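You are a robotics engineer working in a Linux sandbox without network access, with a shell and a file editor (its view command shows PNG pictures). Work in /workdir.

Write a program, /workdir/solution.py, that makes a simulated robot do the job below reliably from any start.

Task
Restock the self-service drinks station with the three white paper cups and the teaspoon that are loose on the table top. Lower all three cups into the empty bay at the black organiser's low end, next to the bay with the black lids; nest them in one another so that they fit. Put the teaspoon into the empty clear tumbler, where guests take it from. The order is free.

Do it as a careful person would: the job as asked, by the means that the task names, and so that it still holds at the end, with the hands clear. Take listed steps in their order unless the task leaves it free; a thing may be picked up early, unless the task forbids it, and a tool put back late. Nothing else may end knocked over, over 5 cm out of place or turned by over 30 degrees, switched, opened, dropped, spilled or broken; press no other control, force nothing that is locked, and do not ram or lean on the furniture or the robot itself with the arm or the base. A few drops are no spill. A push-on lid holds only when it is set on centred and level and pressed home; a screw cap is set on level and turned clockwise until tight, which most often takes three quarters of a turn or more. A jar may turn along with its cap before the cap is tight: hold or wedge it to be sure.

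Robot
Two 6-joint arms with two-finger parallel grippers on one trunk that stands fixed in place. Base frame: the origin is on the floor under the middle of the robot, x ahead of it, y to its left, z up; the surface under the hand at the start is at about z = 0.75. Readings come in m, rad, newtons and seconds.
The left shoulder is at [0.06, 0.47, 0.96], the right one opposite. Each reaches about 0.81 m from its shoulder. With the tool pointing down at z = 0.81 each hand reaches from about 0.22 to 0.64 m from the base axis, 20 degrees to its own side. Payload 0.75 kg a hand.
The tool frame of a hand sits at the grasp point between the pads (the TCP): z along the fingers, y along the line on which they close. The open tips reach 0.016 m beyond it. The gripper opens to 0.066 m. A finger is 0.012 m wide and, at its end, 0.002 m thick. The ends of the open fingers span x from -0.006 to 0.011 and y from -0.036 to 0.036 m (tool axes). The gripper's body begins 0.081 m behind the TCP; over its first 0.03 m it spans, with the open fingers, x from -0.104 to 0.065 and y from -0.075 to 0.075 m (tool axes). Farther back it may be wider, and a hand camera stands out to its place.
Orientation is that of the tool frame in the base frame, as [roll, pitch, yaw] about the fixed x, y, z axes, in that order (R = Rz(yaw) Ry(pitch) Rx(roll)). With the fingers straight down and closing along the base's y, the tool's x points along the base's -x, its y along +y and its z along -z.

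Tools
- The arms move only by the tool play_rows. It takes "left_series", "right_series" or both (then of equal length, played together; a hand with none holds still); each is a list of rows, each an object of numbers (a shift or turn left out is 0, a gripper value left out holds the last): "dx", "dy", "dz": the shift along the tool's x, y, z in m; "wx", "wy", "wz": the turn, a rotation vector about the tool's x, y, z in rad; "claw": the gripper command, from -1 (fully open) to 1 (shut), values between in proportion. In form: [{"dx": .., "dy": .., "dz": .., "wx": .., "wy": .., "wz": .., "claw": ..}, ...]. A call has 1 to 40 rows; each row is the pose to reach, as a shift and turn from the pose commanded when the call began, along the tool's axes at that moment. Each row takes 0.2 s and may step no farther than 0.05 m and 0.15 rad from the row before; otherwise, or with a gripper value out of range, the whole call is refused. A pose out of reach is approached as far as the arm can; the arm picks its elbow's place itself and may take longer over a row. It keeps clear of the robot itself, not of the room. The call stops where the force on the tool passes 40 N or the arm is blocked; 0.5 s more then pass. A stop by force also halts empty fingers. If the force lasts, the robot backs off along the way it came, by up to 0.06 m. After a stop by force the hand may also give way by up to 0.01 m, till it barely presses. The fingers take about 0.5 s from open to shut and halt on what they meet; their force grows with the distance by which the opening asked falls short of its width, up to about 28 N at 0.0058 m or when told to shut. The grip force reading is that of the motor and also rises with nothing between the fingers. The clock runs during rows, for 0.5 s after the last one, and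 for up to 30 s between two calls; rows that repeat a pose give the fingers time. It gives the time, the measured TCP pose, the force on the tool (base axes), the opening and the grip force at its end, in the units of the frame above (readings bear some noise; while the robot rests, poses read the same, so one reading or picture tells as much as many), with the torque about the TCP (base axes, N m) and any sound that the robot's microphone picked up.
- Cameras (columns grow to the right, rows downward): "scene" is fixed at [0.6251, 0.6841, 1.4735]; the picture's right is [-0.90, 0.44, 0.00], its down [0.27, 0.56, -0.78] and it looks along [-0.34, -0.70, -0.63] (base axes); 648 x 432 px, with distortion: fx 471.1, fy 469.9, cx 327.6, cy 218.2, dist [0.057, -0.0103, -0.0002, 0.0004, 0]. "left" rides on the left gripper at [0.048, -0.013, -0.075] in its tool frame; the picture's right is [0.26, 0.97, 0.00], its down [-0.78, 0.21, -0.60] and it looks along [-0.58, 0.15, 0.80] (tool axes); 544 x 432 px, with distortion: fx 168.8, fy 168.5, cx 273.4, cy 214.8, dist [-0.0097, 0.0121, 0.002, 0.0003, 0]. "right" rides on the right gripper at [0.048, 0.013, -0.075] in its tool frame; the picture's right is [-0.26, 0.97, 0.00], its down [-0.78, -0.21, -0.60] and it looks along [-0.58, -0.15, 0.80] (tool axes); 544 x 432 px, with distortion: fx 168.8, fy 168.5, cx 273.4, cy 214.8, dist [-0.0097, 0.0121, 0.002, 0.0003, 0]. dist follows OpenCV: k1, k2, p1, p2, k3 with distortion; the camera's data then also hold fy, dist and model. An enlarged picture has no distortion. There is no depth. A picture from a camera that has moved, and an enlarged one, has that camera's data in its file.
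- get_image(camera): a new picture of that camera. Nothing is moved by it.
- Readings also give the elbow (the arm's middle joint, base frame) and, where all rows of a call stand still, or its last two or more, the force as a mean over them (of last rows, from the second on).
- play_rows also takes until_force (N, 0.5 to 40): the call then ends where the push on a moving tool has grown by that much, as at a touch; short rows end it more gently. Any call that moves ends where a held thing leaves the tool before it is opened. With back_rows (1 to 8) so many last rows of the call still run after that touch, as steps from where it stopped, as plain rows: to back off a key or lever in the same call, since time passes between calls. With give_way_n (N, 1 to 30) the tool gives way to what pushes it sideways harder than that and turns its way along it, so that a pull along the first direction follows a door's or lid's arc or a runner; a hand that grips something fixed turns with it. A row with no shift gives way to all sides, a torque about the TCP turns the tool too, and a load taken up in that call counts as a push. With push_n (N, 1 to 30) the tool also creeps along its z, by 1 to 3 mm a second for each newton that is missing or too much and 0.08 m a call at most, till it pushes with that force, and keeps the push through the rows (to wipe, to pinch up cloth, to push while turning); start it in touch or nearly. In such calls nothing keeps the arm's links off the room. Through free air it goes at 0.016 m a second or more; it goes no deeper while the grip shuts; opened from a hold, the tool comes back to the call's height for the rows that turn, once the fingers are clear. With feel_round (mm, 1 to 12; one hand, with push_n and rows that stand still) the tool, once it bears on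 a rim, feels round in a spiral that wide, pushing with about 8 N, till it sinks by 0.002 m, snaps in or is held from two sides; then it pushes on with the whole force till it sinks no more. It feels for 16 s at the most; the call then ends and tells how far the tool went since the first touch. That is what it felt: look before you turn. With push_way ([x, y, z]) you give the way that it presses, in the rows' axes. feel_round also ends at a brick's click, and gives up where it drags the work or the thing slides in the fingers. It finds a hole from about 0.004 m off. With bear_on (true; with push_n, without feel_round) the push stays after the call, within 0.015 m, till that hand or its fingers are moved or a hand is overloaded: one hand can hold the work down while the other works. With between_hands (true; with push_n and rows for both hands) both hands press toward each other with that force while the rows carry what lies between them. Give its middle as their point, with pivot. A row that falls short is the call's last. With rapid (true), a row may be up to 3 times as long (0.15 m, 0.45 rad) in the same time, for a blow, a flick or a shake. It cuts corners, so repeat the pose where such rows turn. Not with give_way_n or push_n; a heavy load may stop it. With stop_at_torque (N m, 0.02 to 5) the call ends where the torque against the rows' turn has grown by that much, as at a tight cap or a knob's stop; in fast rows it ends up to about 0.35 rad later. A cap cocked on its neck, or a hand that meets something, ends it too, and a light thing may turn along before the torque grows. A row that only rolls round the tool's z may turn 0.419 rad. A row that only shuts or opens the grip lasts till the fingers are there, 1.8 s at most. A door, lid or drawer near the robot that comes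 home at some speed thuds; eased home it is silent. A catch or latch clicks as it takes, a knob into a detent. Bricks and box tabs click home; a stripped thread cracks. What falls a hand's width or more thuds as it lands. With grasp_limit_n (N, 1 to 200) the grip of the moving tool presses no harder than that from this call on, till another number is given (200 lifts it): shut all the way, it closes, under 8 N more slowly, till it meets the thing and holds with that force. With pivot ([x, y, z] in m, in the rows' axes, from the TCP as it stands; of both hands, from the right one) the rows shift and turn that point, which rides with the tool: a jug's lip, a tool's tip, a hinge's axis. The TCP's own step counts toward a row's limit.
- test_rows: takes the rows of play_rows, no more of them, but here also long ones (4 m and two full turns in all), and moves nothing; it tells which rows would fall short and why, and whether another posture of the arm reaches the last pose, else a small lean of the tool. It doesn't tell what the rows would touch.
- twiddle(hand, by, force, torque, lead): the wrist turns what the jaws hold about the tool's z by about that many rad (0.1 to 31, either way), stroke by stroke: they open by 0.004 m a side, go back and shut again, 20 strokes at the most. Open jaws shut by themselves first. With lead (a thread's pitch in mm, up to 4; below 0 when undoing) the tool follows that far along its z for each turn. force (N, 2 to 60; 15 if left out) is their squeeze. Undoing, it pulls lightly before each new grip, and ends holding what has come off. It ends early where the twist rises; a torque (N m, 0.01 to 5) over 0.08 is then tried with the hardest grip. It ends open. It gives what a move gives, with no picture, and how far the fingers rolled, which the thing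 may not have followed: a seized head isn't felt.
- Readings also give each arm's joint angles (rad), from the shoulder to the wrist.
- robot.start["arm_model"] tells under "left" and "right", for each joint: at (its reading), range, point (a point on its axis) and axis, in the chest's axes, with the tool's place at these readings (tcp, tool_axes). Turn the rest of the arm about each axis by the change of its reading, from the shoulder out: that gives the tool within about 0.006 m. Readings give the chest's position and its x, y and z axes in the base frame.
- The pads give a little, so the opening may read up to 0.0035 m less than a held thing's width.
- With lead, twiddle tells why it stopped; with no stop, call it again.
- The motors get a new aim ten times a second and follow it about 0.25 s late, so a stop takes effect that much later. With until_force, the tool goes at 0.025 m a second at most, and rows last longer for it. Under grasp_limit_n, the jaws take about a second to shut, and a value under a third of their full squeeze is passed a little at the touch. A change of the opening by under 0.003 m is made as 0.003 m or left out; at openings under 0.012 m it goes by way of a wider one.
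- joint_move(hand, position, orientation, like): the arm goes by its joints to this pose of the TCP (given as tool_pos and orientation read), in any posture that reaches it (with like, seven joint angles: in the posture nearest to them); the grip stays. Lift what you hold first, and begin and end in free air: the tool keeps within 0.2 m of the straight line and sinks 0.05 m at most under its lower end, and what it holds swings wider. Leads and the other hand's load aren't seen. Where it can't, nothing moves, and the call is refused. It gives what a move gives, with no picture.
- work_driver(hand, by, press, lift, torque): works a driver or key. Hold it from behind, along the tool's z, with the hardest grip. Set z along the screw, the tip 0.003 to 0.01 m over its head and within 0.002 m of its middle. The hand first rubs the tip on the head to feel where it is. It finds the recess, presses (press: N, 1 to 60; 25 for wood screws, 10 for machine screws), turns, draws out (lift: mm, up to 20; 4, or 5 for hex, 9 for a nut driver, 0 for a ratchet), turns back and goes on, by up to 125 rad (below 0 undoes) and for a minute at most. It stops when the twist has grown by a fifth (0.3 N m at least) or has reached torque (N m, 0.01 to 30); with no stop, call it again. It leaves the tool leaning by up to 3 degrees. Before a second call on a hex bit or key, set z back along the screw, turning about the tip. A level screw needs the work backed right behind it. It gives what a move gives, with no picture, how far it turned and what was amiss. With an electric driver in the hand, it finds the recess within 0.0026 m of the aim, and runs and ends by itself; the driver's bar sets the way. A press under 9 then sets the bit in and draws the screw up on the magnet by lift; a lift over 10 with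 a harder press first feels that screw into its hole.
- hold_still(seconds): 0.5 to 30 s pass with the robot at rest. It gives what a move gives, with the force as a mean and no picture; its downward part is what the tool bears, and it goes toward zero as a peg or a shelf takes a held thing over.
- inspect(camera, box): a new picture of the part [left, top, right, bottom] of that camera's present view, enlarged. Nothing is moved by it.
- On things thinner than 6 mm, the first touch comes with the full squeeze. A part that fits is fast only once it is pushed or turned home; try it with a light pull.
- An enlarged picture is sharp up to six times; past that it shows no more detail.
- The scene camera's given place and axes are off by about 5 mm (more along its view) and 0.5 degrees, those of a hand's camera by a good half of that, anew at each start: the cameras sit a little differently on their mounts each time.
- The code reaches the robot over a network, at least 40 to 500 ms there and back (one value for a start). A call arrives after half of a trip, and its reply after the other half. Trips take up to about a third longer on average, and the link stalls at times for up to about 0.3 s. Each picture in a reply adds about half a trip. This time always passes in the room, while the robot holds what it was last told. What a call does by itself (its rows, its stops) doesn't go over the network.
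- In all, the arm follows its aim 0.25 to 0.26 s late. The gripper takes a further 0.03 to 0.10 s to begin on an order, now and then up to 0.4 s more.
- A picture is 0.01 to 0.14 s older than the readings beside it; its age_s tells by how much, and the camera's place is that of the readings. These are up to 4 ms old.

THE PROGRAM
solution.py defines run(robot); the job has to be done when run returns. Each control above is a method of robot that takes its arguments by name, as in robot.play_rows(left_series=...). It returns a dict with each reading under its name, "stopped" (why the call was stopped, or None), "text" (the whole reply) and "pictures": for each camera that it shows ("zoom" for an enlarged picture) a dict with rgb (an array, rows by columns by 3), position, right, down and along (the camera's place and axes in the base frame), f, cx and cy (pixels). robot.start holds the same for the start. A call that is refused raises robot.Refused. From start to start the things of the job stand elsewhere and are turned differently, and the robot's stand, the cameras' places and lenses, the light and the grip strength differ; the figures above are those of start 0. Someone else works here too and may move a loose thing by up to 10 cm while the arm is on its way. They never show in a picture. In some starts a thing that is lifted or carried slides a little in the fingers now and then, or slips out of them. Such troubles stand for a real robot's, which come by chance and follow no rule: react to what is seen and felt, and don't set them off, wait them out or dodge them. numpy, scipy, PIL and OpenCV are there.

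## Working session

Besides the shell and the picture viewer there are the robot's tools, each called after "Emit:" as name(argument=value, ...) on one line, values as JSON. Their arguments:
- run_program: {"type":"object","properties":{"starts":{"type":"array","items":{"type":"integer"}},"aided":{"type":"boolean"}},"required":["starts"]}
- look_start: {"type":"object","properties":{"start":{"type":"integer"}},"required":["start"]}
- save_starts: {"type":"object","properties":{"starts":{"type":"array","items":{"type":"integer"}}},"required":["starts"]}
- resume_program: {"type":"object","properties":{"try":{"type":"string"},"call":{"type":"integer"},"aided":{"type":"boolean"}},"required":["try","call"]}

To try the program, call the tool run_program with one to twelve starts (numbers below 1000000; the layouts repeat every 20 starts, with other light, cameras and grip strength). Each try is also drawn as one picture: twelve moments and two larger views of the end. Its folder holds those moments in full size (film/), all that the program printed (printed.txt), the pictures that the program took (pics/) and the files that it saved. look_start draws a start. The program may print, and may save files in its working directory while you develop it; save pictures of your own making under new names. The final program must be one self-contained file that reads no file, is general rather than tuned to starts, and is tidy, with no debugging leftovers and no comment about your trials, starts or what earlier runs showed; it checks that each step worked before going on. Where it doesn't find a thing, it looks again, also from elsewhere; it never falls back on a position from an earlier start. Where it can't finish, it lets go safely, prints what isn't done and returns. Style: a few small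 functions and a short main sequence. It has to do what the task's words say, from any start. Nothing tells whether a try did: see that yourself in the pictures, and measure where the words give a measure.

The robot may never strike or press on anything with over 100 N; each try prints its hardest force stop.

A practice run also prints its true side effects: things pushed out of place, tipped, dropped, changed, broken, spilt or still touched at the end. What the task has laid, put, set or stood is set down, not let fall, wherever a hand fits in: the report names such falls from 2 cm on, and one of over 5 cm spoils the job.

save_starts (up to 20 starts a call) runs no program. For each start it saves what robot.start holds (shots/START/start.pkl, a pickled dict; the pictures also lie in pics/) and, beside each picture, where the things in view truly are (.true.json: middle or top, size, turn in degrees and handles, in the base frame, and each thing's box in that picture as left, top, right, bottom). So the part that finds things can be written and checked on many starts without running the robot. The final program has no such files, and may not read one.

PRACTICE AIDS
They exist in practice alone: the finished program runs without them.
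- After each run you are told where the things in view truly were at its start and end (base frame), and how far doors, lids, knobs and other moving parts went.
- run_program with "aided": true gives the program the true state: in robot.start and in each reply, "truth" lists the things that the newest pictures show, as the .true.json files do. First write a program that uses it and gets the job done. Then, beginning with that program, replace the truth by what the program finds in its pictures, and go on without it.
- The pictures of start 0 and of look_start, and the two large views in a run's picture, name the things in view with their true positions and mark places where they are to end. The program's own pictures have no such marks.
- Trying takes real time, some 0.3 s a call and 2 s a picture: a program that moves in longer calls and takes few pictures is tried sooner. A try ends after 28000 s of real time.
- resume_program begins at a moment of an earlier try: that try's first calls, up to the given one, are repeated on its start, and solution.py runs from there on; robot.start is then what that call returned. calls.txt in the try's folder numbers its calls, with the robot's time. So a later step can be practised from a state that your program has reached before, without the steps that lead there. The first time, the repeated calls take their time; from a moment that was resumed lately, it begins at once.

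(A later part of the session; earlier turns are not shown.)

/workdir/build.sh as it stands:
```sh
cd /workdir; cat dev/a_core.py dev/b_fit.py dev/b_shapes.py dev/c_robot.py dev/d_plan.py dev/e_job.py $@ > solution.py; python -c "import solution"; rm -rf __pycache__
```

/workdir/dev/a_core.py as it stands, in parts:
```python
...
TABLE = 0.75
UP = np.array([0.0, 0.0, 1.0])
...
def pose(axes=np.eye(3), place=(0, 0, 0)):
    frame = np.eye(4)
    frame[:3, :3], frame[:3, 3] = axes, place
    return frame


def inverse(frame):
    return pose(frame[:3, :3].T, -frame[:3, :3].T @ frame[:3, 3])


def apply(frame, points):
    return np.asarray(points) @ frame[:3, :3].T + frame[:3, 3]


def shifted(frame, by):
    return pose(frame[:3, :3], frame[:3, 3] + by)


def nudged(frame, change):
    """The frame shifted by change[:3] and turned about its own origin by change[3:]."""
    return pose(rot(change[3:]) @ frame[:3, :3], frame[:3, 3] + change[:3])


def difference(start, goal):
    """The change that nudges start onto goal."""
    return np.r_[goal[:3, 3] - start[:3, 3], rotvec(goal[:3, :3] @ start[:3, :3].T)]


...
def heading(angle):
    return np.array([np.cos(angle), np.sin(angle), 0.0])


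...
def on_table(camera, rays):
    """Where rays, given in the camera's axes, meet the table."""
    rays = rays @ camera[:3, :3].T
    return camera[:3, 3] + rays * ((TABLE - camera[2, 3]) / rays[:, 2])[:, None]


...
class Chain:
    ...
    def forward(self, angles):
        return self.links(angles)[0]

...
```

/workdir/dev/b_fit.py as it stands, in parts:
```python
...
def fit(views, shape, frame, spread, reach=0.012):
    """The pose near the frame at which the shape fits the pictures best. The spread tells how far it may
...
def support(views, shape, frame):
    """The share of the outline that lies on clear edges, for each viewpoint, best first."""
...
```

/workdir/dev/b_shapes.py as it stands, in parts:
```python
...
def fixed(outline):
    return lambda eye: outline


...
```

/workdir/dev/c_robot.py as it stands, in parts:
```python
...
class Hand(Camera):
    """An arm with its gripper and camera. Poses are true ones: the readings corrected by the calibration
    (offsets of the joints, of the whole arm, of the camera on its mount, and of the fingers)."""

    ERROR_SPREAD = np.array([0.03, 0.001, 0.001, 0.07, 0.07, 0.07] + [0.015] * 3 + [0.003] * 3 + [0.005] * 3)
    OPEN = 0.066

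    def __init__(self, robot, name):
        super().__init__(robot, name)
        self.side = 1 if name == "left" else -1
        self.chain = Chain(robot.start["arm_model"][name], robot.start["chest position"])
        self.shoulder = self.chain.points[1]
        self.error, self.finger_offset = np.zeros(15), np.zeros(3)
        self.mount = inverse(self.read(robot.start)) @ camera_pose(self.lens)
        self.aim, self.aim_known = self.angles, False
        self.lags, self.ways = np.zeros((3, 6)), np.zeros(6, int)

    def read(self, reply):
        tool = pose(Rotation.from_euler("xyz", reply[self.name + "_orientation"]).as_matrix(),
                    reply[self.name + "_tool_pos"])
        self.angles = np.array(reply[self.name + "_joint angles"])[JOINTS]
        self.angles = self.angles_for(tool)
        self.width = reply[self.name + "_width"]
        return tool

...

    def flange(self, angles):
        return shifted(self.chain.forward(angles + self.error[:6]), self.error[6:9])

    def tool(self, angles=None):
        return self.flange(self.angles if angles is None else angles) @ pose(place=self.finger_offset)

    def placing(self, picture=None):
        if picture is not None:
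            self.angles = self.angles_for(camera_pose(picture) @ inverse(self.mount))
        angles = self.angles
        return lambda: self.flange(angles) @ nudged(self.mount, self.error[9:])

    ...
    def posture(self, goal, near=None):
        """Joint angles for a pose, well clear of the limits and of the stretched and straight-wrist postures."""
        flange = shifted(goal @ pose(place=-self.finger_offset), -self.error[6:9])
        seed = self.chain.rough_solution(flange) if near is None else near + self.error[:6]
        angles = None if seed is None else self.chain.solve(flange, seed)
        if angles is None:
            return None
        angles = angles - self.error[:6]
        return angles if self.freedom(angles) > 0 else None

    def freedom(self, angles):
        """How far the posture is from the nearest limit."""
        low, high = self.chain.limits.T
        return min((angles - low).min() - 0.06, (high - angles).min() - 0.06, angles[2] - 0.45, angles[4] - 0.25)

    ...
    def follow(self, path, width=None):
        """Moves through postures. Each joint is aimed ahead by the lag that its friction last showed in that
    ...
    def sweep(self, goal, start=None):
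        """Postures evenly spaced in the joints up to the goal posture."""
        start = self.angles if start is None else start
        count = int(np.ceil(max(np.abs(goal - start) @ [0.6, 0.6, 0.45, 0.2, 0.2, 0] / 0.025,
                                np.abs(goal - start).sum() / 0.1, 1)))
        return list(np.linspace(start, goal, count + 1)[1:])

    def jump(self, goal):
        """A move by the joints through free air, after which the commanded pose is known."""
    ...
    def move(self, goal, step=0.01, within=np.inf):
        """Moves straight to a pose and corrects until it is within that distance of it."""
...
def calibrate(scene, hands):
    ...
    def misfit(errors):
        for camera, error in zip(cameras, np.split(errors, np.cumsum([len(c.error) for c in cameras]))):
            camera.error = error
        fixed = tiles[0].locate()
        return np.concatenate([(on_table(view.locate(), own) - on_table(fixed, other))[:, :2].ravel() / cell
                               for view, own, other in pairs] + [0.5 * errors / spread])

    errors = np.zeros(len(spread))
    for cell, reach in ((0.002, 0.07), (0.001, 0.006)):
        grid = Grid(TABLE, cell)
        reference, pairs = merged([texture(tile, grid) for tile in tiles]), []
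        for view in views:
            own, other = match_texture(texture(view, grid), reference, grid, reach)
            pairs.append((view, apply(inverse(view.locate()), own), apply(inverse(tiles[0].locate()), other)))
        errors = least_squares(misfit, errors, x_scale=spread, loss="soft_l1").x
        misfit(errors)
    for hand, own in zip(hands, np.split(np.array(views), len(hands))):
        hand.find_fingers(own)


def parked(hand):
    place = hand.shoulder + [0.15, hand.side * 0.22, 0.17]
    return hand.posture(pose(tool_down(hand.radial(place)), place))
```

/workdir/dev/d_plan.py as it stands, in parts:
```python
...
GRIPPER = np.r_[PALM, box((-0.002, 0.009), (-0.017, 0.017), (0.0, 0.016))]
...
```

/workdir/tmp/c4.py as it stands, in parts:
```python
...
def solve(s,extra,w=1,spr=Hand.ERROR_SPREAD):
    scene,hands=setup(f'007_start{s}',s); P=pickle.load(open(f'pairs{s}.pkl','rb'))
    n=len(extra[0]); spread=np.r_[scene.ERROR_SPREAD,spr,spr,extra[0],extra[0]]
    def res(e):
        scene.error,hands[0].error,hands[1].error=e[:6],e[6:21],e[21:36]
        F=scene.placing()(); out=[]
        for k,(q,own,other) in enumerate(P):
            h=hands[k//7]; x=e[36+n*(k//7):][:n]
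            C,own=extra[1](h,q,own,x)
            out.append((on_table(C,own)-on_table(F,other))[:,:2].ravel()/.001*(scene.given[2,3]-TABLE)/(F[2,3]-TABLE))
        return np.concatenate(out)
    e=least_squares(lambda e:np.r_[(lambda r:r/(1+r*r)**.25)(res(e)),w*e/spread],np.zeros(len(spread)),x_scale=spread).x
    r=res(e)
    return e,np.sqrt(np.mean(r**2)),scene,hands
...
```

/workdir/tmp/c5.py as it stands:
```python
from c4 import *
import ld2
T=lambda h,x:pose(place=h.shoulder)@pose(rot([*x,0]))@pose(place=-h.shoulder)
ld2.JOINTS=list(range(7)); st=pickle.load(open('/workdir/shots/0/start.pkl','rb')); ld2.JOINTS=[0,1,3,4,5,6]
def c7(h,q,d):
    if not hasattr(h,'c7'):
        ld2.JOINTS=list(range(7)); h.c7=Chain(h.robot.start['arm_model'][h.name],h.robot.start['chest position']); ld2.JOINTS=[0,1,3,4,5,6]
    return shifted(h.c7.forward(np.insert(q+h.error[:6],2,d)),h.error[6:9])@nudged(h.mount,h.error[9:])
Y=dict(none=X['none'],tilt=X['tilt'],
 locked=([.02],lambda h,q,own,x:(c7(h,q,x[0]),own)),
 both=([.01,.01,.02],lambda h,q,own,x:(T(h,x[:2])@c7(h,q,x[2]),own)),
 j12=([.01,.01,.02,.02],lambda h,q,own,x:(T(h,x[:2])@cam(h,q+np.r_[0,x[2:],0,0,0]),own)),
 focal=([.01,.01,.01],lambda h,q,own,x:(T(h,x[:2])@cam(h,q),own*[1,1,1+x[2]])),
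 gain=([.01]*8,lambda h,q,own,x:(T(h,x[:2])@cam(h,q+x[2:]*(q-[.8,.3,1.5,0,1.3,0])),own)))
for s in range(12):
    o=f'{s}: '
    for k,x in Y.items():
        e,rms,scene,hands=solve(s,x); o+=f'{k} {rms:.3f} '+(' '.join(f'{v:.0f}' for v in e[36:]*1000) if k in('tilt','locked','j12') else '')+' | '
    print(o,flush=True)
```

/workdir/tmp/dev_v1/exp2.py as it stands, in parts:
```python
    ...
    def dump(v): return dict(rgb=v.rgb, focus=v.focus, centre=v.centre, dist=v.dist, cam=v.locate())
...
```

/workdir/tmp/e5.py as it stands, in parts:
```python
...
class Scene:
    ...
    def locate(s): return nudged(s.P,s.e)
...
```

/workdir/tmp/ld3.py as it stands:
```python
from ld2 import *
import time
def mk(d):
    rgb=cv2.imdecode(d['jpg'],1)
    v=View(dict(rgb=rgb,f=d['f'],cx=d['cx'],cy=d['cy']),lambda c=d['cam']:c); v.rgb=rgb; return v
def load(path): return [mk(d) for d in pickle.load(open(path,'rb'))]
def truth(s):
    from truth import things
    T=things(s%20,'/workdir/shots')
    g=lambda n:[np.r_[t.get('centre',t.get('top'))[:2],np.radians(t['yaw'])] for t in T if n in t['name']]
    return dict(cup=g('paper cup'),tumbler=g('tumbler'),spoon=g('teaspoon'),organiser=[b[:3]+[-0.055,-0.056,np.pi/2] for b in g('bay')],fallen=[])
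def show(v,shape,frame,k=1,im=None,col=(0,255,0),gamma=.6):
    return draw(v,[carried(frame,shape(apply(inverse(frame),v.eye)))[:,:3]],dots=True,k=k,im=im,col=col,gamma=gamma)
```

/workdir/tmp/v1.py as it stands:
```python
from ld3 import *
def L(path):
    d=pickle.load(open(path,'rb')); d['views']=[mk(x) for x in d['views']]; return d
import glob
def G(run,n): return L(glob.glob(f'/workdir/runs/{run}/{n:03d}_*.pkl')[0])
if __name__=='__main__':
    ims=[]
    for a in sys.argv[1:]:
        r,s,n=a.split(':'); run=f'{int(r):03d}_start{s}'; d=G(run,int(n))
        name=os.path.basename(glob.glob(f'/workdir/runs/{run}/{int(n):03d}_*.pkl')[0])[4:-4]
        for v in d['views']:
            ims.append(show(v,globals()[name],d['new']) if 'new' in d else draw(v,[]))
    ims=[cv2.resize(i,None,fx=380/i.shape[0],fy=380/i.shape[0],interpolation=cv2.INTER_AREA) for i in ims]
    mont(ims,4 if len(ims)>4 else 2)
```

```bash
cd /workdir/tmp; sed -i '/^ locked=/d; /^ both=/d' c5.py; time python c5.py
```

```text
0: none 0.445  | tilt 0.440 1 -1 -0 0 | j12 0.438 2 -0 -8 8 1 -1 1 0 | focal 0.437  | gain 0.433  | 
1: none 0.500  | tilt 0.488 4 -1 -0 0 | j12 0.484 1 -2 -2 7 -1 1 -10 11 | focal 0.488  | gain 0.468  | 
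2: none 0.510  | tilt 0.496 -1 -2 -1 4 | j12 0.494 -2 -2 4 0 -2 5 -1 -4 | focal 0.489  | gain 0.478  | 
3: none 0.485  | tilt 0.428 -1 4 -1 -3 | j12 0.425 -1 5 -4 -2 -0 -4 1 6 | focal 0.421  | gain 0.422  | 
4: none 0.432  | tilt 0.416 5 1 -0 -0 | j12 0.409 8 3 -9 9 4 -5 12 -6 | focal 0.414  | gain 0.406  | 
5: none 0.645  | tilt 0.415 6 -7 -6 0 | j12 0.407 5 -7 -6 15 -6 1 -7 1 | focal 0.410  | gain 0.398  | 
6: none 0.439  | tilt 0.426 -0 0 -3 -0 | j12 0.425 2 2 -7 2 -3 0 -2 3 | focal 0.422  | gain 0.421  | 
7: none 0.453  | tilt 0.431 5 1 -5 1 | j12 0.430 7 3 -5 2 -4 1 0 -0 | focal 0.429  | gain 0.422  | 
8: none 0.476  | tilt 0.461 1 3 3 -1 | j12 0.455 3 4 -6 -3 -1 3 -11 10 | focal 0.460  | gain 0.458  | 
9: none 0.451  | tilt 0.428 0 1 5 1 | j12 0.426 1 1 -0 -3 2 4 -6 -0 | focal 0.428  | gain 0.416  | 
10: none 0.416  | tilt 0.413 3 1 1 -0 | j12 0.409 1 -0 11 -10 2 -2 9 -4 | focal 0.410  | gain 0.406  | 
11: none 0.408  | tilt 0.397 1 2 -4 1 | j12 0.396 2 2 2 -3 -7 3 -4 -2 | focal 0.396  | gain 0.386  | 
real	4m39.228s
user	5m56.510s
sys	0m1.729s
```

```bash
cd /workdir; python - <<'E'
p='dev/c_robot.py'; s=open(p).read()
s=s.replace('''    (offsets of the joints, of the whole arm, of the camera on its mount, and of the fingers)."""

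    ERROR_SPREAD = np.array([0.03, 0.001, 0.001, 0.07, 0.07, 0.07] + [0.015] * 3 + [0.003] * 3 + [0.005] * 3)''','''    (offsets of the joints, of the arm's foot, of the camera on its mount, and of the fingers)."""

    ERROR_SPREAD = np.r_[[0.03, 0.002, 0.002, 0.07, 0.07, 0.07], [0.01] * 3, [0.007] * 3, [0.003] * 3, [0.005] * 3]''')
s=s.replace("np.zeros(15), np.zeros(3)","np.zeros(len(self.ERROR_SPREAD)), np.zeros(3)")
s=s.replace('''    def flange(self, angles):
        return shifted(self.chain.forward(angles + self.error[:6]), self.error[6:9])
''','''    def foot(self):
        return nudged(pose(place=self.shoulder), self.error[6:12]) @ pose(place=-self.shoulder)

    def flange(self, angles):
        return self.foot() @ self.chain.forward(angles + self.error[:6])
''')
s=s.replace("self.error[9:]","self.error[12:]")
s=s.replace("flange = shifted(goal @ pose(place=-self.finger_offset), -self.error[6:9])","flange = inverse(self.foot()) @ goal @ pose(place=-self.finger_offset)")
s=s.replace('''        return np.concatenate([(on_table(view.locate(), own) - on_table(fixed, other))[:, :2].ravel() / cell
                               for view, own, other in pairs] + [0.5 * errors / spread])
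''','''        gaps = np.concatenate([on_table(view.locate(), own) - on_table(fixed, other) for view, own, other in pairs])
        gaps = gaps[:, :2].ravel() / cell * (scene.given[2, 3] - TABLE) / (fixed[2, 3] - TABLE)
        return np.r_[gaps / (1 + gaps ** 2) ** 0.25, errors / spread]
''')
s=s.replace('x_scale=spread, loss="soft_l1")','x_scale=spread)')
s=s.replace("angles[2] - 0.45,","angles[2] - 0.65,")
open(p,'w').write(s)
E
cd tmp; python rep.py 7 5 | tail -4
cd ..; cat > dev/exp5.py <<'E'


def run(robot):
    import pickle
    log = []
    hands = [Hand(robot, "left"), Hand(robot, "right")]
    class P:
        start = robot.start
        def joint_move(self, **k): return robot.joint_move(**k)
        def play_rows(self, **k):
            self.last = robot.play_rows(**k); return self.last
    proxy = P()
    _play = Hand.play
    def play(self, aims, width=None):
        before = self.angles; a0 = self.aim
        try: _play(self, aims, width)
        finally: log.append(dict(hand=self.name, before=before, a0=a0, aims=np.array(aims), angles=self.angles, ways=self.ways.copy(), tag=tag[0], goal=tag[1], F=proxy.last[self.name + '_ft_force'], t=proxy.last['t']))
    Hand.play = play
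    tag = ['', None]
    for hand in hands:
        hand.robot = proxy
        hand.jump(parked(hand))
    rng = np.random.default_rng(1)
    Q = dict(left=[[0.86, 0.30, 1.55, -0.45, 1.0, 0.85], [0.56, 0.55, 1.0, -0.1, 1.15, 0.1], [1.2, -0.15, 2.2, -0.6, 1.0, 1.3], [0.85, 0.8, 0.75, -0.6, 0.6, 0.7]],
             right=[[0.99, 0.5, 1.3, -0.16, 1.2, 1.15], [0.76, 0.65, 1.2, -1.2, 0.85, 1.8], [0.3, 0.5, 1.7, 1.8, 1.0, -2.5]])
    for hand in hands:
        for q in Q[hand.name]:
            tag[:] = 'travel', None
            base = hand.tool(np.array(q))
            if base[2, 3] < 0.95: base = shifted(base, UP * (0.95 - base[2, 3]))
            goal = hand.posture(base, np.array(q))
            if goal is None: continue
            try:
                hand.follow(hand.sweep(goal))
                for k in range(4):
                    g = nudged(base, np.r_[rng.normal(0, .004, 3), rng.normal(0, .02, 3)])
                    tag[:] = 'fine', hand.posture(g, goal)
                    if tag[1] is None: continue
                    hand.move(g, within=0.0007)
                    if k == 1:
                        tag[0] = 'hold'; hand.play([hand.aim] * 5)
            except Trouble as t:
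                print(t); hand.jump(goal)
        tag[:] = 'travel', None
        hand.follow(hand.sweep(parked(hand)))
    pickle.dump(log, open('lag.pkl', 'wb'))
E
sh build.sh dev/exp5.py
```

```text
 rms 0.37 0.23
scene [  0  -1  -8  -8 -10  -3] 0
left [ -7   3   8  19 -48  28  -4  -1   0   4  -8   0  -1   2  -2  -1   2   0] [-0.   0.2 -0.1]
right [  31   -2   -3 -102    8   46    4    4   -1   -6    0    2   -1    3    2    1   -3    0] [-1.1  0.7  0. ]
```

Emit:
run_program(starts=[10,7,0], aided=true)

```text
start 10: the program ran to its end; ended at 257 s after 123 calls; force stops 0; side effects: none; picture: runs/008_start10/film.png
truly, at the start (base frame, m): paper cup middle [0.442, 0.165, 0.815], turned 71.0 degrees; front left organiser bay top [0.596, 0.163, 0.753], turned -90.0 degrees; paper cup middle [0.372, 0.288, 0.815], turned -171.0 degrees; paper cup middle [0.243, 0.209, 0.815], turned -95.0 degrees; teaspoon middle [0.357, -0.146, 0.757], turned -20.0 degrees; tumbler middle [0.599, -0.147, 0.796], turned -20.0 degrees; cup lid middle [0.596, 0.037, 0.791], turned 120.0 degrees; cup lid middle [0.596, 0.037, 0.785], turned 30.0 degrees
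truly, at the end (base frame, m): paper cup middle [0.442, 0.165, 0.815], turned 71.0 degrees; front left organiser bay top [0.596, 0.163, 0.753], turned -90.0 degrees; paper cup middle [0.372, 0.288, 0.815], turned -171.0 degrees; paper cup middle [0.243, 0.209, 0.815], turned -95.0 degrees; teaspoon middle [0.357, -0.146, 0.757], turned -20.0 degrees; tumbler middle [0.599, -0.147, 0.796], turned -20.0 degrees; sponge middle [0.285, -0.82, 0.766]; cup lid middle [0.313, 0.481, 0.779], turned -115.0 degrees; cup lid middle [0.313, 0.481, 0.773], turned 178.0 degrees; cup lid middle [0.313, 0.481, 0.767], turned 110.0 degrees; plastic bag middle [0.38, 0.497, 0.773]

start 7: the program ran to its end; ended at 266 s after 108 calls; force stops 0; side effects: none; picture: runs/008_start7/film.png
truly, at the start (base frame, m): paper cup middle [0.46, 0.2, 0.815], turned -99.0 degrees; front left organiser bay top [0.596, 0.213, 0.753], turned -90.0 degrees; paper cup middle [0.418, 0.333, 0.815], turned -63.0 degrees; paper cup middle [0.289, 0.234, 0.815], turned -166.0 degrees; teaspoon middle [0.299, 0.142, 0.757], turned -171.0 degrees; tumbler middle [0.565, -0.047, 0.796], turned 40.0 degrees; cup lid middle [0.515, -0.625, 0.758], turned 10.0 degrees; cup lid middle [0.515, -0.75, 0.758], turned -60.0 degrees; sponge middle [0.285, -0.77, 0.766]; cup lid middle [0.313, 0.531, 0.779], turned -115.0 degrees; cup lid middle [0.313, 0.531, 0.773], turned 178.0 degrees
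truly, at the end (base frame, m): paper cup middle [0.46, 0.2, 0.815], turned -99.0 degrees; front left organiser bay top [0.596, 0.213, 0.753], turned -90.0 degrees; paper cup middle [0.418, 0.333, 0.815], turned -63.0 degrees; paper cup middle [0.289, 0.234, 0.815], turned -166.0 degrees; teaspoon middle [0.299, 0.142, 0.757], turned -171.0 degrees; tumbler middle [0.565, -0.047, 0.796], turned 40.0 degrees; sponge middle [0.285, -0.77, 0.766]; cup lid middle [0.313, 0.531, 0.779], turned -115.0 degrees; cup lid middle [0.313, 0.531, 0.773], turned 178.0 degrees; cup lid middle [0.313, 0.531, 0.767], turned 110.0 degrees; plastic bag middle [0.38, 0.547, 0.773]; cup lid middle [0.44, 0.559, 0.785], turned -48.0 degrees; cup lid middle [0.44, 0.559, 0.779], turned -115.0 degrees; wooden tray middle [0.378, 0.536, 0.758], turned -89.0 degrees; cup lid middle [0.44, 0.559, 0.773], turned 177.0 degrees

start 0: the program ran to its end; ended at 252 s after 121 calls; force stops 0; side effects: none; picture: runs/008_start0/film.png
truly, at the start (base frame, m): paper cup middle [0.451, 0.171, 0.815], turned 73.0 degrees; front left organiser bay top [0.596, 0.163, 0.753], turned -90.0 degrees; paper cup middle [0.422, 0.314, 0.815], turned 23.0 degrees; paper cup middle [0.249, 0.207, 0.815], turned -137.0 degrees; teaspoon middle [0.351, -0.042, 0.757], turned 176.0 degrees; tumbler middle [0.483, -0.198, 0.796], turned 140.0 degrees; cup lid middle [0.596, 0.037, 0.791], turned 120.0 degrees; cup lid middle [0.596, 0.037, 0.785], turned 30.0 degrees; cup lid middle [0.596, 0.037, 0.779], turned -60.0 degrees; cup lid middle [0.313, 0.481, 0.779], turned -115.0 degrees
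truly, at the end (base frame, m): paper cup middle [0.451, 0.171, 0.815], turned 73.0 degrees; front left organiser bay top [0.596, 0.163, 0.753], turned -90.0 degrees; paper cup middle [0.422, 0.314, 0.815], turned 23.0 degrees; paper cup middle [0.249, 0.207, 0.815], turned -137.0 degrees; teaspoon middle [0.351, -0.042, 0.757], turned 176.0 degrees; tumbler middle [0.454, -0.172, 0.796], turned 170.0 degrees; sponge middle [0.285, -0.82, 0.766]; cup lid middle [0.313, 0.481, 0.779], turned -115.0 degrees; cup lid middle [0.313, 0.481, 0.773], turned 178.0 degrees; cup lid middle [0.313, 0.481, 0.767], turned 110.0 degrees; plastic bag middle [0.38, 0.497, 0.773]; cup lid middle [0.44, 0.509, 0.785], turned -48.0 degrees; cup lid middle [0.44, 0.509, 0.779], turned -115.0 degrees
```

```bash
cd /workdir/tmp; cat > g1.py <<'E'
from ld3 import *
class R: start=pickle.load(open('/workdir/shots/0/start.pkl','rb'))
H=dict(left=Hand(R,'left'),right=Hand(R,'right'))
log=pickle.load(open(f'../runs/{sys.argv[1]}/lag.pkl','rb'))
f=lambda v,k=1000:' '.join(f'{x*k:5.0f}' for x in v)
for i,r in enumerate(log):
    if not int(sys.argv[2])<=i<int(sys.argv[3]): continue
    h=H[r['hand']]
    e='' if r['goal'] is None else f(difference(h.tool(r['goal']),h.tool(r['angles']))[:3])
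    print(i,r['hand'][0],r['tag'][:4],len(r['aims']),'want',f(r['goal']-r['before']) if r['goal'] is not None else f(r['angles'],100),'| moved',f(r['angles']-r['before']),'| lag',f(r['aims'][-1]-r['angles']),'|',e,'F',round(np.linalg.norm(r['F'])))
E
python g1.py 008_start10 0 36;  python g1.py 008_start10 80 102
```

```text
0 l trav 40 want     6     6   160   -25   135    47 | moved  1027   319   -36  -249  -442   473 | lag     5    -2   -12    -5    -5     7 |  F 10
1 l trav 31 want    86    30   155   -45   100    86 | moved   804   241   -48  -202  -353   385 | lag     1    -2   -13    -3    -2    -2 |  F 6
2 l fine 2 want   -23   -10     4    39    -6   -27 | moved   -16     2     5    35    -2   -16 | lag    -7   -12    -2     4    -5   -11 |    -2    -1    -6 F 7
3 l fine 2 want    -7   -12    -2     4    -4   -11 | moved   -11     0    -1    12    -4   -21 | lag    -2   -24   -14    -3    -6    -1 |     0     1    -7 F 4
4 l fine 2 want     4   -12    -1    -8    -0    10 | moved     4    -1    -0    -8    -3    12 | lag     1   -35   -14    -3    -3    -4 |     0    -0    -6 F 6
5 l fine 2 want     0   -11    -0    -0     3    -2 | moved    -0    -8    -4    -1     2    -1 | lag     1   -39   -11    -3     0    -1 |     1    -1    -1 F 8
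6 l fine 2 want    22     0     3   -42    22    29 | moved    20    -1     1   -42    20    27 | lag     3   -37     0    -2     3    -2 |     1    -0     2 F 16
7 l fine 2 want     2     1     2     0     2     2 | moved    -0     3     2     2     5    -2 | lag     5    -4     0    -5     0     3 |     0     1    -1 F 6
8 l fine 2 want     2    -2    -0    -2    -2     4 | moved     5     0    -0    -0     1     4 | lag     2   -40     1    -7    -7     3 |    -1    -1    -1 F 9
9 l fine 2 want    -3    -2     0    -2    -3     0 | moved    -4    -3     3    -1    -6    -2 | lag    -1   -39    -2    -7    -4     5 |     0     1    -1 F 14
10 l hold 5 want     1     0    -3    -1     3     3 | moved    -0    -0    -1     0     1    -1 | lag    -1   -39    -1    -8    -5     6 |     0     1    -0 F 12
11 l fine 2 want     7     8    -2    -3    -5    -6 | moved     5     8    -1    -4    -4   -10 | lag     4    -3   -12    -6    -5     3 |     0     1    -0 F 13
12 l fine 2 want     2     0    -1     1    -1     5 | moved     2     3    -2     3    -1     3 | lag     4    -5   -10    -6    -5     7 |    -0    -0    -1 F 14
13 l fine 2 want    -0    -2     1    -2    -0     2 | moved     1    -1     1    -5    -2     7 | lag     2   -41    -2    -4    -3     2 |     0    -1    -0 F 7
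14 l fine 2 want    -1    -1     1     3     2    -5 | moved    -2    -2     0     1     1    -3 | lag    -1   -40    -1    -4     1     1 |     0     0     1 F 17
15 l fine 2 want    -8     5   -22    36    23    -2 | moved    -6     5   -17    27    20     3 | lag    -3    -4   -15     5     5    -4 |     0     0    -0 F 15
16 l trav 28 want    56    55   100    -9   116    10 | moved  -305   247  -540   341   133  -758 | lag     1    -6   -12    -4    -2    -4 |  F 24
17 l fine 3 want    25   -25    43   -12   -23    31 | moved    23   -17    39   -13   -19    32 | lag     4   -48     3    -3    -8     1 |     1     1    -3 F 26
18 l fine 2 want     2    -8     5     0    -4    -2 | moved     1    -4     4     0    -3    -3 | lag     4   -51     5    -3    -9    -3 |     0     0    -2 F 24
19 l fine 2 want     0    -4     1     0    -1     2 | moved     1   -10    10    -0   -11    -2 | lag     4   -45    -4    -3     0     5 |    -0    -0     1 F 25
20 l fine 2 want    -1     6    -9     0    10     4 | moved    -1     3    -1    -0     3     4 | lag     1    -3   -19    -2     4     4 |    -0     0    -0 F 16
21 l fine 3 want   -11   103  -182   -29   114   -18 | moved   -11   100  -174   -28   107   -20 | lag     0     1   -27    -3    12    -1 |    -0    -0    -0 F 26
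22 l hold 5 want    -1     4    -8    -1     8     2 | moved    -0     1    -3    -1     2     2 | lag     0    -1   -24    -2    10    -3 |    -0    -0    -0 F 24
23 l fine 3 want     5   -83   148    16  -116    -6 | moved     5   -88   152    12  -112   -10 | lag     4   -40    -8    -0    -4     2 |    -1     2     1 F 26
24 l fine 2 want     1     5    -4     3    -4     3 | moved     2     9   -14     4    -4     4 | lag     3    -4   -17    -1    -4     3 |     1    -2     1 F 22
25 l fine 2 want    -2    -5    11    -1    -0    -1 | moved    -2    -1     7     1    -2    -2 | lag    -0   -44    -5    -4    -3     2 |     1    -1    -1 F 23
26 l fine 2 want    -0    -4     3    -2     1     0 | moved     0    -2     2    -1    14     4 | lag    -1   -45    -3    -5    -1    -0 |    -2     1    -1 F 12
27 l fine 2 want   -11    16   -32    18    23   -16 | moved   -10    16   -31    19    17   -14 | lag    -2    -4   -18    -1     5     1 |     0    -1    -0 F 22
28 l fine 2 want    -1    -0    -1    -1     6    -1 | moved    -0     2    -3    -4     8     1 | lag    -3   -48   -15    -2     3    -1 |     0    -0    -1 F 7
29 l fine 2 want    -1    -3     2     3    -2    -2 | moved    -2    -6     8     0    -6    -1 | lag    -3   -44    -9     1     1    -3 |     0     1     1 F 28
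30 l fine 2 want     0     4    -5     3     4    -1 | moved    -0    -1     1     3    -2     0 | lag    -2     0   -22     1     9    -4 |    -0     0     1 F 6
31 l trav 40 want    98     9   177   -42   106    87 | moved   413  -467   773  -322   -91   778 | lag     3   -35     3    -6    -5     5 |  F 15
32 l trav 22 want   120   -15   220   -60   100   129 | moved   221  -241   433  -177   -60   421 | lag     5   -30     5    -9    -4    11 |  F 12
33 l fine 2 want   -24   -16    13    21   -22   -35 | moved   -18   -16    17    18   -22   -27 | lag    -8   -30     0     3    -4   -12 |    -2     0    -1 F 12
34 l fine 2 want    -6     0    -4     2    -0    -8 | moved    -9    -3   -13     8     0   -14 | lag    -5   -26   -13    -3    -5    -7 |     1    -2     3 F 6
35 l fine 2 want     3     4     8    -6    -0     5 | moved     6     4    11   -14    -6    14 | lag     3     0    -2    -1     1     2 |     0    -1    -0 F 6
80 r fine 2 want     3    -9     3    -4     1     2 | moved     3    -2    -0    -3     7     3 | lag     4   -52     2    -7    -5     7 |    -1    -0    -3 F 13
81 r fine 2 want    -0    -6     3    -2    -6    -1 | moved     0    -8    -2    -8     1     1 | lag     3   -50     7    -1    -4    -3 |     1    -1     2 F 20
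82 r fine 2 want    -0     2     4     6    -7    -3 | moved     2     8     6     3   -10    -4 | lag     1    -9     5     2    -1    -2 |    -0     1    -4 F 8
83 r trav 27 want    76    64   120  -120    85   181 | moved  -234   165   -90 -1023  -362   671 | lag    -4    -4   -16    -4     1    -4 |  F 5
84 r fine 3 want   -23    27   -42    79     9   -71 | moved   -23    28   -37    76     3   -68 | lag    -4    -4   -22     4     2    -5 |    -0     1    -2 F 22
85 r fine 2 want    -0    -0    -5     3     7    -3 | moved    -1     2    -9    13     4    -7 | lag    -3    -6   -18    -5     4    -0 |     0     1    -1 F 23
86 r fine 2 want     1    -2     4   -10     2     5 | moved     4    -3     8    -9    10     2 | lag    -2   -49     0    -5    -4    -1 |    -2    -1    -1 F 25
87 r fine 2 want    -3     1    -5    -1    -8     3 | moved    -2     3    -7    -6    -1     5 | lag    -4    -8   -15    -1    -6    -3 |     0    -1     0 F 22
88 r fine 3 want    29   -31    70  -107   -19    85 | moved    25   -27    59   -93   -20    75 | lag     2   -53    11   -15    -5     6 |     2    -1    -0 F 24
89 r fine 2 want     4    -4    10   -14     1    10 | moved     2    -6    10   -10     1     4 | lag     4   -52    11   -18    -5    12 |     0    -1     1 F 24
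90 r fine 2 want     2     2     0    -4    -1     5 | moved     3     0    13   -16    -5    19 | lag     3    -6    -2    -6    -1    -1 |    -1    -0    -3 F 9
91 r fine 2 want    -1     2   -13    13     4   -13 | moved    -3     4   -21    22    -2   -25 | lag    -2    -9    -8   -14     2    11 |     1     1     0 F 23
92 r hold 5 want     3    -3     8    -9     6    12 | moved    -1     2    -2    -6     1     6 | lag    -0   -11    -6    -8     1     5 |     3     0     1 F 5
93 r fine 2 want     5    16   -35    16    44   -18 | moved     4    15   -26     4    42     0 | lag     4    -8   -17    -2     3    -6 |     0    -1    -1 F 23
94 r fine 2 want     1     1    -9    12     2   -18 | moved     2     1   -12    14     2   -23 | lag     3    -8   -14    -3     3    -1 |    -0     1     1 F 22
95 r fine 2 want    -1    -0     3    -1    -0     5 | moved     0     2     7    -2    -0     7 | lag    -3   -10    -7    -5     3    -4 |    -1     0    -3 F 10
96 r fine 2 want    -1    -2    -4     1    -0    -2 | moved    -3    -9     0    -3    -1     5 | lag    -2   -44   -19     0     4    -8 |    -0    -1     3 F 18
97 r fine 2 want   -19   -19    49    -2   -63    39 | moved   -15   -15    43     0   -56    36 | lag    -6   -48    -2    -8    -7    -0 |    -1     2    -1 F 26
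98 r fine 2 want    -4    -4     5    -3    -7     3 | moved    -5    -3     4    -4    -7     4 | lag    -4   -49     0    -7    -7    -0 |     1    -0     0 F 24
99 r fine 2 want     1    -1     2     1     1    -0 | moved     4    -1     5    -0    -1    10 | lag     1   -49    -3     1     5   -10 |    -1     1    -1 F 22
100 r fine 2 want    -2     0    -3     1     1   -10 | moved    -0    -4    -2     6     5   -16 | lag    -7   -44   -21    -4     1    -2 |    -1     0     2 F 8
101 r trav 40 want    55    57   145    14    90   -12 | moved  -207   -61   209  1354    75 -1963 | lag    -5   -43    -4     8     6    -8 |  F 22
```

```bash
cd /workdir/tmp; cat > g2.py <<'E'
from ld3 import *
for s in (10,7,0):
    log=pickle.load(open(f'../runs/008_start{s}/lag.pkl','rb'))
    for hand in ('left','right'):
        A=np.array([[r['angles'][2],np.linalg.norm(r['F']),(r['aims'][-1]-r['angles'])[1]] for r in log if r['hand']==hand])
        print(s,hand,[f'{lo}:{A[m,1].max():.0f}({m.sum()}) {A[m,2].min()*1000:.0f}' for lo,hi in zip((.6,.8,.95,1.15,1.4,1.9),(.8,.95,1.15,1.4,1.9,3)) if (m:=(A[:,0]>lo)&(A[:,0]<=hi)).any()])
log=pickle.load(open(f'../runs/008_start0/lag.pkl','rb'))
class R: start=pickle.load(open('/workdir/shots/0/start.pkl','rb'))
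h=Hand(R,'right')
for r in log:
    if r['hand']=='right' and r['tag']=='travel':
        P=np.concatenate([apply(h.tool(q),GRIPPER) for q in r['aims']]); m=np.linalg.norm(P[:,:2]-[.483,-.198],axis=1)<.06
        print(r['t'],P[m,2].min() if m.any() else None)
E
python g2.py; grep -h -A1 STOP ../runs/007_start{1,10}/printed.txt | grep STOP | sed -e 's/.*STOP/STOP/; s/the force on.*left_tool_pos/pos/' | cut -c1-260
```

```text
10 left ['0.6:29(13) -56', '0.8:26(4) -48', '0.95:28(14) -51', '1.15:18(1) -11', '1.4:17(19) -41', '1.9:13(13) -30']
10 right ['1.15:26(36) -53', '1.4:22(21) -45']
7 left ['0.6:34(11) -56', '0.8:35(7) -55', '0.95:30(11) -50', '1.15:16(1) -4', '1.4:18(20) -44', '1.9:15(13) -31']
7 right ['1.15:26(26) -52', '1.4:19(17) -46']
0 left ['0.6:38(11) -57', '0.8:34(7) -55', '0.95:29(11) -51', '1.15:20(1) -7', '1.4:19(22) -43', '1.9:15(15) -31']
0 right ['1.15:24(32) -54', '1.4:19(20) -46']
151.4 None
159.9 0.9673688834522484
184.9 0.9961711622434927
208.5 0.8597465891260532
217.2 0.8491369541555616
219.7 0.9346304593097842
244.5 0.958861492624711
252.0 None
STOP 164 stopped in row 5 (left hand): pos: [0.5557, 0.0726, 0.9198] left_orientation: [2.9, 0.494, 1.701] left_ft_force: [-7.9, 4.7, -0.8] left_torque: [-0.13, -0.35, 0.14] left_width: 0.0008 left_grasp_force: 32.7 left_joint angles: [0.621, 0.717, 0.0, 1.042
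STOP 276 stopped in row 2 (left hand): pos: [0.5537, 0.0777, 0.9954] left_orientation: [2.999, 0.428, 1.737] left_ft_force: [9.1, -7.2, 3.9] left_torque: [0.15, 0.03, 0.01] left_width: 0.0008 left_grasp_force: 33.0 left_joint angles: [0.611, 0.792, 0.0, 0.618,
STOP 358 stopped in row 6 (left hand): pos: [0.5563, 0.0759, 0.9194] left_orientation: [2.953, 0.476, 1.724] left_ft_force: [-19.2, 13.4, -4.3] left_torque: [-0.25, -0.27, 0.09] left_width: 0.0017 left_grasp_force: 32.7 left_joint angles: [0.609, 0.744, 0.0, 0
STOP 359 stopped in row 17 (left hand): pos: [0.563, 0.0952, 1.0326] left_orientation: [2.979, 0.447, 1.845] left_ft_force: [-26.4, 18.0, -11.9] left_torque: [-0.12, -0.34, 0.12] left_width: 0.0017 left_grasp_force: 32.9 left_joint angles: [0.592, 0.764, 0.0, 
STOP 232 stopped in row 5 (left hand): pos: [0.57, 0.0175, 0.9357] left_orientation: [-3.08, 0.773, 2.112] left_ft_force: [-9.1, 7.0, -1.2] left_torque: [-0.16, -0.35, 0.22] left_width: 0.0036 left_grasp_force: 32.8 left_joint angles: [0.63, 0.812, 0.0, 0.911,
STOP 393 stopped in row 11 (left hand): pos: [0.5686, 0.0177, 0.9157] left_orientation: [2.923, 0.719, 1.937] left_ft_force: [-7.1, 5.2, -1.6] left_torque: [-0.19, -0.23, 0.08] left_width: 0.0022 left_grasp_force: 33.4 left_joint angles: [0.689, 0.787, 0.0, 1.
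```

```bash
cd /workdir/runs; for s in 0 6; do echo == $s; grep -E "^  \[.*(cup|organ)|grip" 007_start$s/printed.txt | sed -e 's/ \+/ /g; s/tool.*F/F/' | cut -c1-120 | head -26; done; cd ../tmp; cat > t2.py <<'E'
from v1 import *
from collections import defaultdict
rng=np.random.default_rng(0); S=defaultdict(list)
for s in (0,2,3,4,6,7,8,9,11):
    for f in sorted(glob.glob(f'../runs/007_start{s}/*.pkl')):
        name=os.path.basename(f)[4:-4]
        if name=='survey': continue
        d=L(f); shape=globals()[name]; key=name+('_held' if name in('cup','spoon') and d['spread'][3]>=.05 else '')
        S[key,'true'].append(support(d['views'],shape,d['new'])[:2])
        if 'held' in key and rng.random()<.5: continue
        a=rng.uniform(0,6.28); fr=shifted(d['new'],rng.uniform(.025,.06)*heading(a)) if 'held' not in key else shifted(d['new'],.03*heading(a))
        S[key,'false'].append(support(d['views'],shape,fit(d['views'],shape,fr,d['spread']))[:2])
for k,v in sorted(S.items()):
    v=np.array(v); m=v[:,0]+.5*v[:,1]
    print(k,len(v),'best',np.sort(v[:,0])[[0,1,2,-3,-2,-1]],'b+.5s',np.sort(m)[[0,1,2,-3,-2,-1]])
E
time python t2.py
```

```text
== 0
 [2] call 75 cup d [0 0 0 1 3 0] at [0.446 0.171 0.879] sup [0.98 0.95] w 0.0281
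 [3] call 78 cup d [0 0 0 0 0 0] at [0.446 0.171 0.879] sup [0.98 0.9 ] w 0.0281
 grip 0 call 82 w 0.0015 F [5.9, -6.4, -0.1] 28.3
 [4] call 85 cup d [ 1 -2 1 -12 2 0] at [0.444 0.17 0.885] sup [0.86 0.61] w 0.0015
 [5] call 89 organiser d [-1 1 0 0 0 0] at [0.533 0.108 0.75 ] sup [0.63 0.28] w 0.0015
 [6] call 91 cup d [ 0 0 0 -2 3 0] at [0.59 0.165 0.995] sup [0.88 0.7 ] w 0.0015
 [7] call 95 cup d [ 0 -1 0 0 -2 0] at [0.588 0.163 0.913] sup [0.93 0.76] w 0.0015
 grip 0.022 call 101 w 0.0215 F [2.2, -2.7, 4.8] 0.0
 [9] call 138 cup d [0 0 0 0 1 0] at [0.418 0.315 0.879] sup [0.97 0.73] w 0.0281
 [10] call 141 cup d [0 0 0 0 0 0] at [0.418 0.315 0.879] sup [0.89 0.73] w 0.0281
 grip 0 call 144 w 0.0022 F [4.0, -4.4, 7.6] 27.9
 [11] call 147 cup d [ 1 -1 -2 -75 -12 0] at [0.42 0.313 0.886] sup [0.83 0.56] w 0.0015
 [12] call 151 cup_rim d [ 0 1 0 4 11 0] at [0.588 0.162 0.882] sup [0.85 0.53] w 0.0015
 [13] call 153 cup d [ 0 0 0 -2 2 0] at [0.587 0.162 1.026] sup [0.87 0.7 ] w 0.0015
 [14] call 158 cup d [ 0 -1 1 0 0 0] at [0.59 0.16 0.935] sup [0.75 0.57] w 0.0015
 grip 0.022 call 165 w 0.0226 F [19.7, -15.5, -1.8] 0.1
 [16] call 204 cup d [ 0 0 0 -1 2 0] at [0.244 0.21 0.879] sup [0.95 0.86] w 0.0281
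 [17] call 207 cup d [0 0 0 1 0 0] at [0.244 0.21 0.879] sup [0.95 0.75] w 0.0281
 grip 0 call 211 w 0.0011 F [-1.3, 4.1, 4.8] 28.1
 [18] call 214 cup d [ -1 -2 -1 -51 4 1] at [0.244 0.209 0.889] sup [0.92 0.61] w 0.0007
 [19] call 218 cup_rim d [-1 1 2 2 9 0] at [0.594 0.153 0.898] sup [0.83 0.58] w 0.0007
 [20] call 220 cup d [ 0 0 -1 -7 2 0] at [0.595 0.151 1.036] sup [0.88 0.62] w 0.0007
 [21] call 227 cup d [ 0 -1 1 -1 1 0] at [0.595 0.151 0.952] sup [0.63 0.56] w 0.0007
 grip 0.022 call 233 w 0.0218 F [-1.7, 1.7, 3.9] 0.0
 grip 0 call 277 w 0.0059 F [-2.5, -2.4, 4.6] 28.0
 grip 0 call 329 w 0.0059 F [8.8, 10.2, 0.2] 28.4
== 6
 [2] call 74 cup d [ -2 3 1 -13 14 0] at [0.444 0.217 0.881] sup [0.17 0.06] w 0.0279
 [4] call 109 cup d [0 0 0 0 2 0] at [0.485 0.294 0.88 ] sup [0.95 0.93] w 0.0279
 [5] call 112 cup d [0 0 0 0 0 0] at [0.485 0.293 0.88 ] sup [0.94 0.91] w 0.0279
 grip 0 call 116 w 0.0018 F [10.1, -8.6, 1.7] 33.0
 [6] call 119 cup d [ 1 -1 0 -49 -4 0] at [0.484 0.293 0.888] sup [0.89 0.73] w 0.0015
 [7] call 123 organiser d [-2 1 0 0 0 -3] at [0.537 0.157 0.75 ] sup [0.81 0.31] w 0.0015
 [8] call 125 cup d [ 0 0 -1 -2 4 0] at [0.597 0.213 0.999] sup [0.84 0.83] w 0.0015
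 [9] call 130 cup d [ 1 0 0 -1 0 0] at [0.593 0.212 0.912] sup [0.86 0.84] w 0.0015
 grip 0.022 call 136 w 0.0219 F [0.1, -1.1, 5.2] 0.0
 [11] call 172 cup d [0 0 1 0 0 0] at [0.399 0.339 0.88 ] sup [0.99 0.83] w 0.0279
 [12] call 175 cup d [0 0 0 2 0 0] at [0.399 0.338 0.88 ] sup [0.94 0.76] w 0.0279
 grip 0 call 182 w 0.0021 F [-2.2, 0.8, -1.0] 32.8
 [13] call 185 cup d [ 1 -2 -4 -93 -15 0] at [0.402 0.335 0.891] sup [0.9 0.61] w 0.0015
 [14] call 189 cup_rim d [ 2 -1 -2 -10 14 0] at [0.6 0.205 0.883] sup [0.71 0.67] w 0.0012
 [15] call 191 cup d [ 0 1 -1 -51 -52 0] at [0.599 0.207 1.04 ] sup [0.8 0.78] w 0.0012
 [16] call 195 cup d [ 0 1 1 16 34 0] at [0.598 0.205 0.929] sup [0.66 0.54] w 0.0012
 grip 0.022 call 201 w 0.0222 F [-3.7, 3.5, 2.3] 0.1
 [18] call 238 cup d [0 0 0 1 1 0] at [0.254 0.249 0.879] sup [0.97 0.94] w 0.0279
 [19] call 241 cup d [ 0 0 0 -4 3 0] at [0.254 0.249 0.879] sup [0.98 0.82] w 0.0279
 grip 0 call 247 w 0.0021 F [1.5, -5.8, 10.0] 33.1
 [20] call 250 cup d [ 0 -1 -1 -56 9 0] at [0.254 0.247 0.89 ] sup [0.93 0.69] w 0.0018
 [21] call 255 cup_rim d [ 0 0 1 -16 29 0] at [0.605 0.202 0.899] sup [0.69 0.61] w 0.0018
 [22] call 257 cup d [ 0 0 -1 0 7 0] at [0.606 0.203 1.039] sup [0.79 0.77] w 0.0018
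 [23] call 263 cup d [ 1 0 -1 -2 0 0] at [0.607 0.201 0.947] sup [0.66 0.61] w 0.0018
 grip 0.022 call 268 w 0.0219 F [-3.4, 1.2, 2.5] 0.1
 grip 0 call 313 w 0.006 F [4.3, -4.9, 7.0] 33.2
('cup', 'false') 56 best [0.03 0.04 0.05 0.31 0.35 0.68] b+.5s [0.03 0.05 0.05 0.33 0.38 0.9 ]
('cup', 'true') 56 best [0.13 0.17 0.77 1.   1.   1.  ] b+.5s [0.2  0.2  1.15 1.45 1.45 1.46]
('cup_held', 'false') 46 best [0.1  0.13 0.16 0.45 0.47 0.51] b+.5s [0.13 0.16 0.2  0.57 0.59 0.6 ]
('cup_held', 'true') 81 best [0.55 0.56 0.62 0.93 0.94 0.94] b+.5s [0.82 0.82 0.89 1.32 1.33 1.33]
('cup_rim', 'false') 18 best [0.08 0.08 0.1  0.26 0.28 0.6 ] b+.5s [0.11 0.12 0.12 0.3  0.33 0.68]
('cup_rim', 'true') 18 best [0.64 0.64 0.67 0.86 0.86 0.88] b+.5s [0.92 0.95 0.99 1.17 1.19 1.19]
('organiser', 'false') 9 best [0.04 0.04 0.04 0.07 0.16 0.21] b+.5s [0.04 0.05 0.06 0.09 0.17 0.25]
('organiser', 'true') 9 best [0.43 0.5  0.63 0.73 0.79 0.8 ] b+.5s [0.59 0.71 0.77 0.94 0.95 0.98]
('spoon', 'false') 30 best [0.01 0.04 0.05 0.45 0.53 0.56] b+.5s [0.01 0.05 0.07 0.63 0.65 0.77]
('spoon', 'true') 30 best [0.68 0.7  0.73 0.95 0.96 0.97] b+.5s [0.82 0.95 0.95 1.37 1.38 1.44]
('spoon_held', 'false') 23 best [0.08 0.08 0.09 0.49 0.52 0.53] b+.5s [0.11 0.11 0.12 0.58 0.62 0.73]
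('spoon_held', 'true') 40 best [0.53 0.56 0.56 0.82 0.82 0.84] b+.5s [0.75 0.77 0.78 1.16 1.17 1.18]
('tumbler_rim', 'false') 13 best [0.   0.   0.   0.28 0.28 0.33] b+.5s [0.   0.   0.   0.28 0.28 0.33]
('tumbler_rim', 'true') 13 best [0.65 0.74 0.81 0.94 0.94 0.99] b+.5s [0.69 0.75 0.81 1.12 1.14 1.18]
real	0m52.891s
user	1m4.097s
sys	0m0.283s
```

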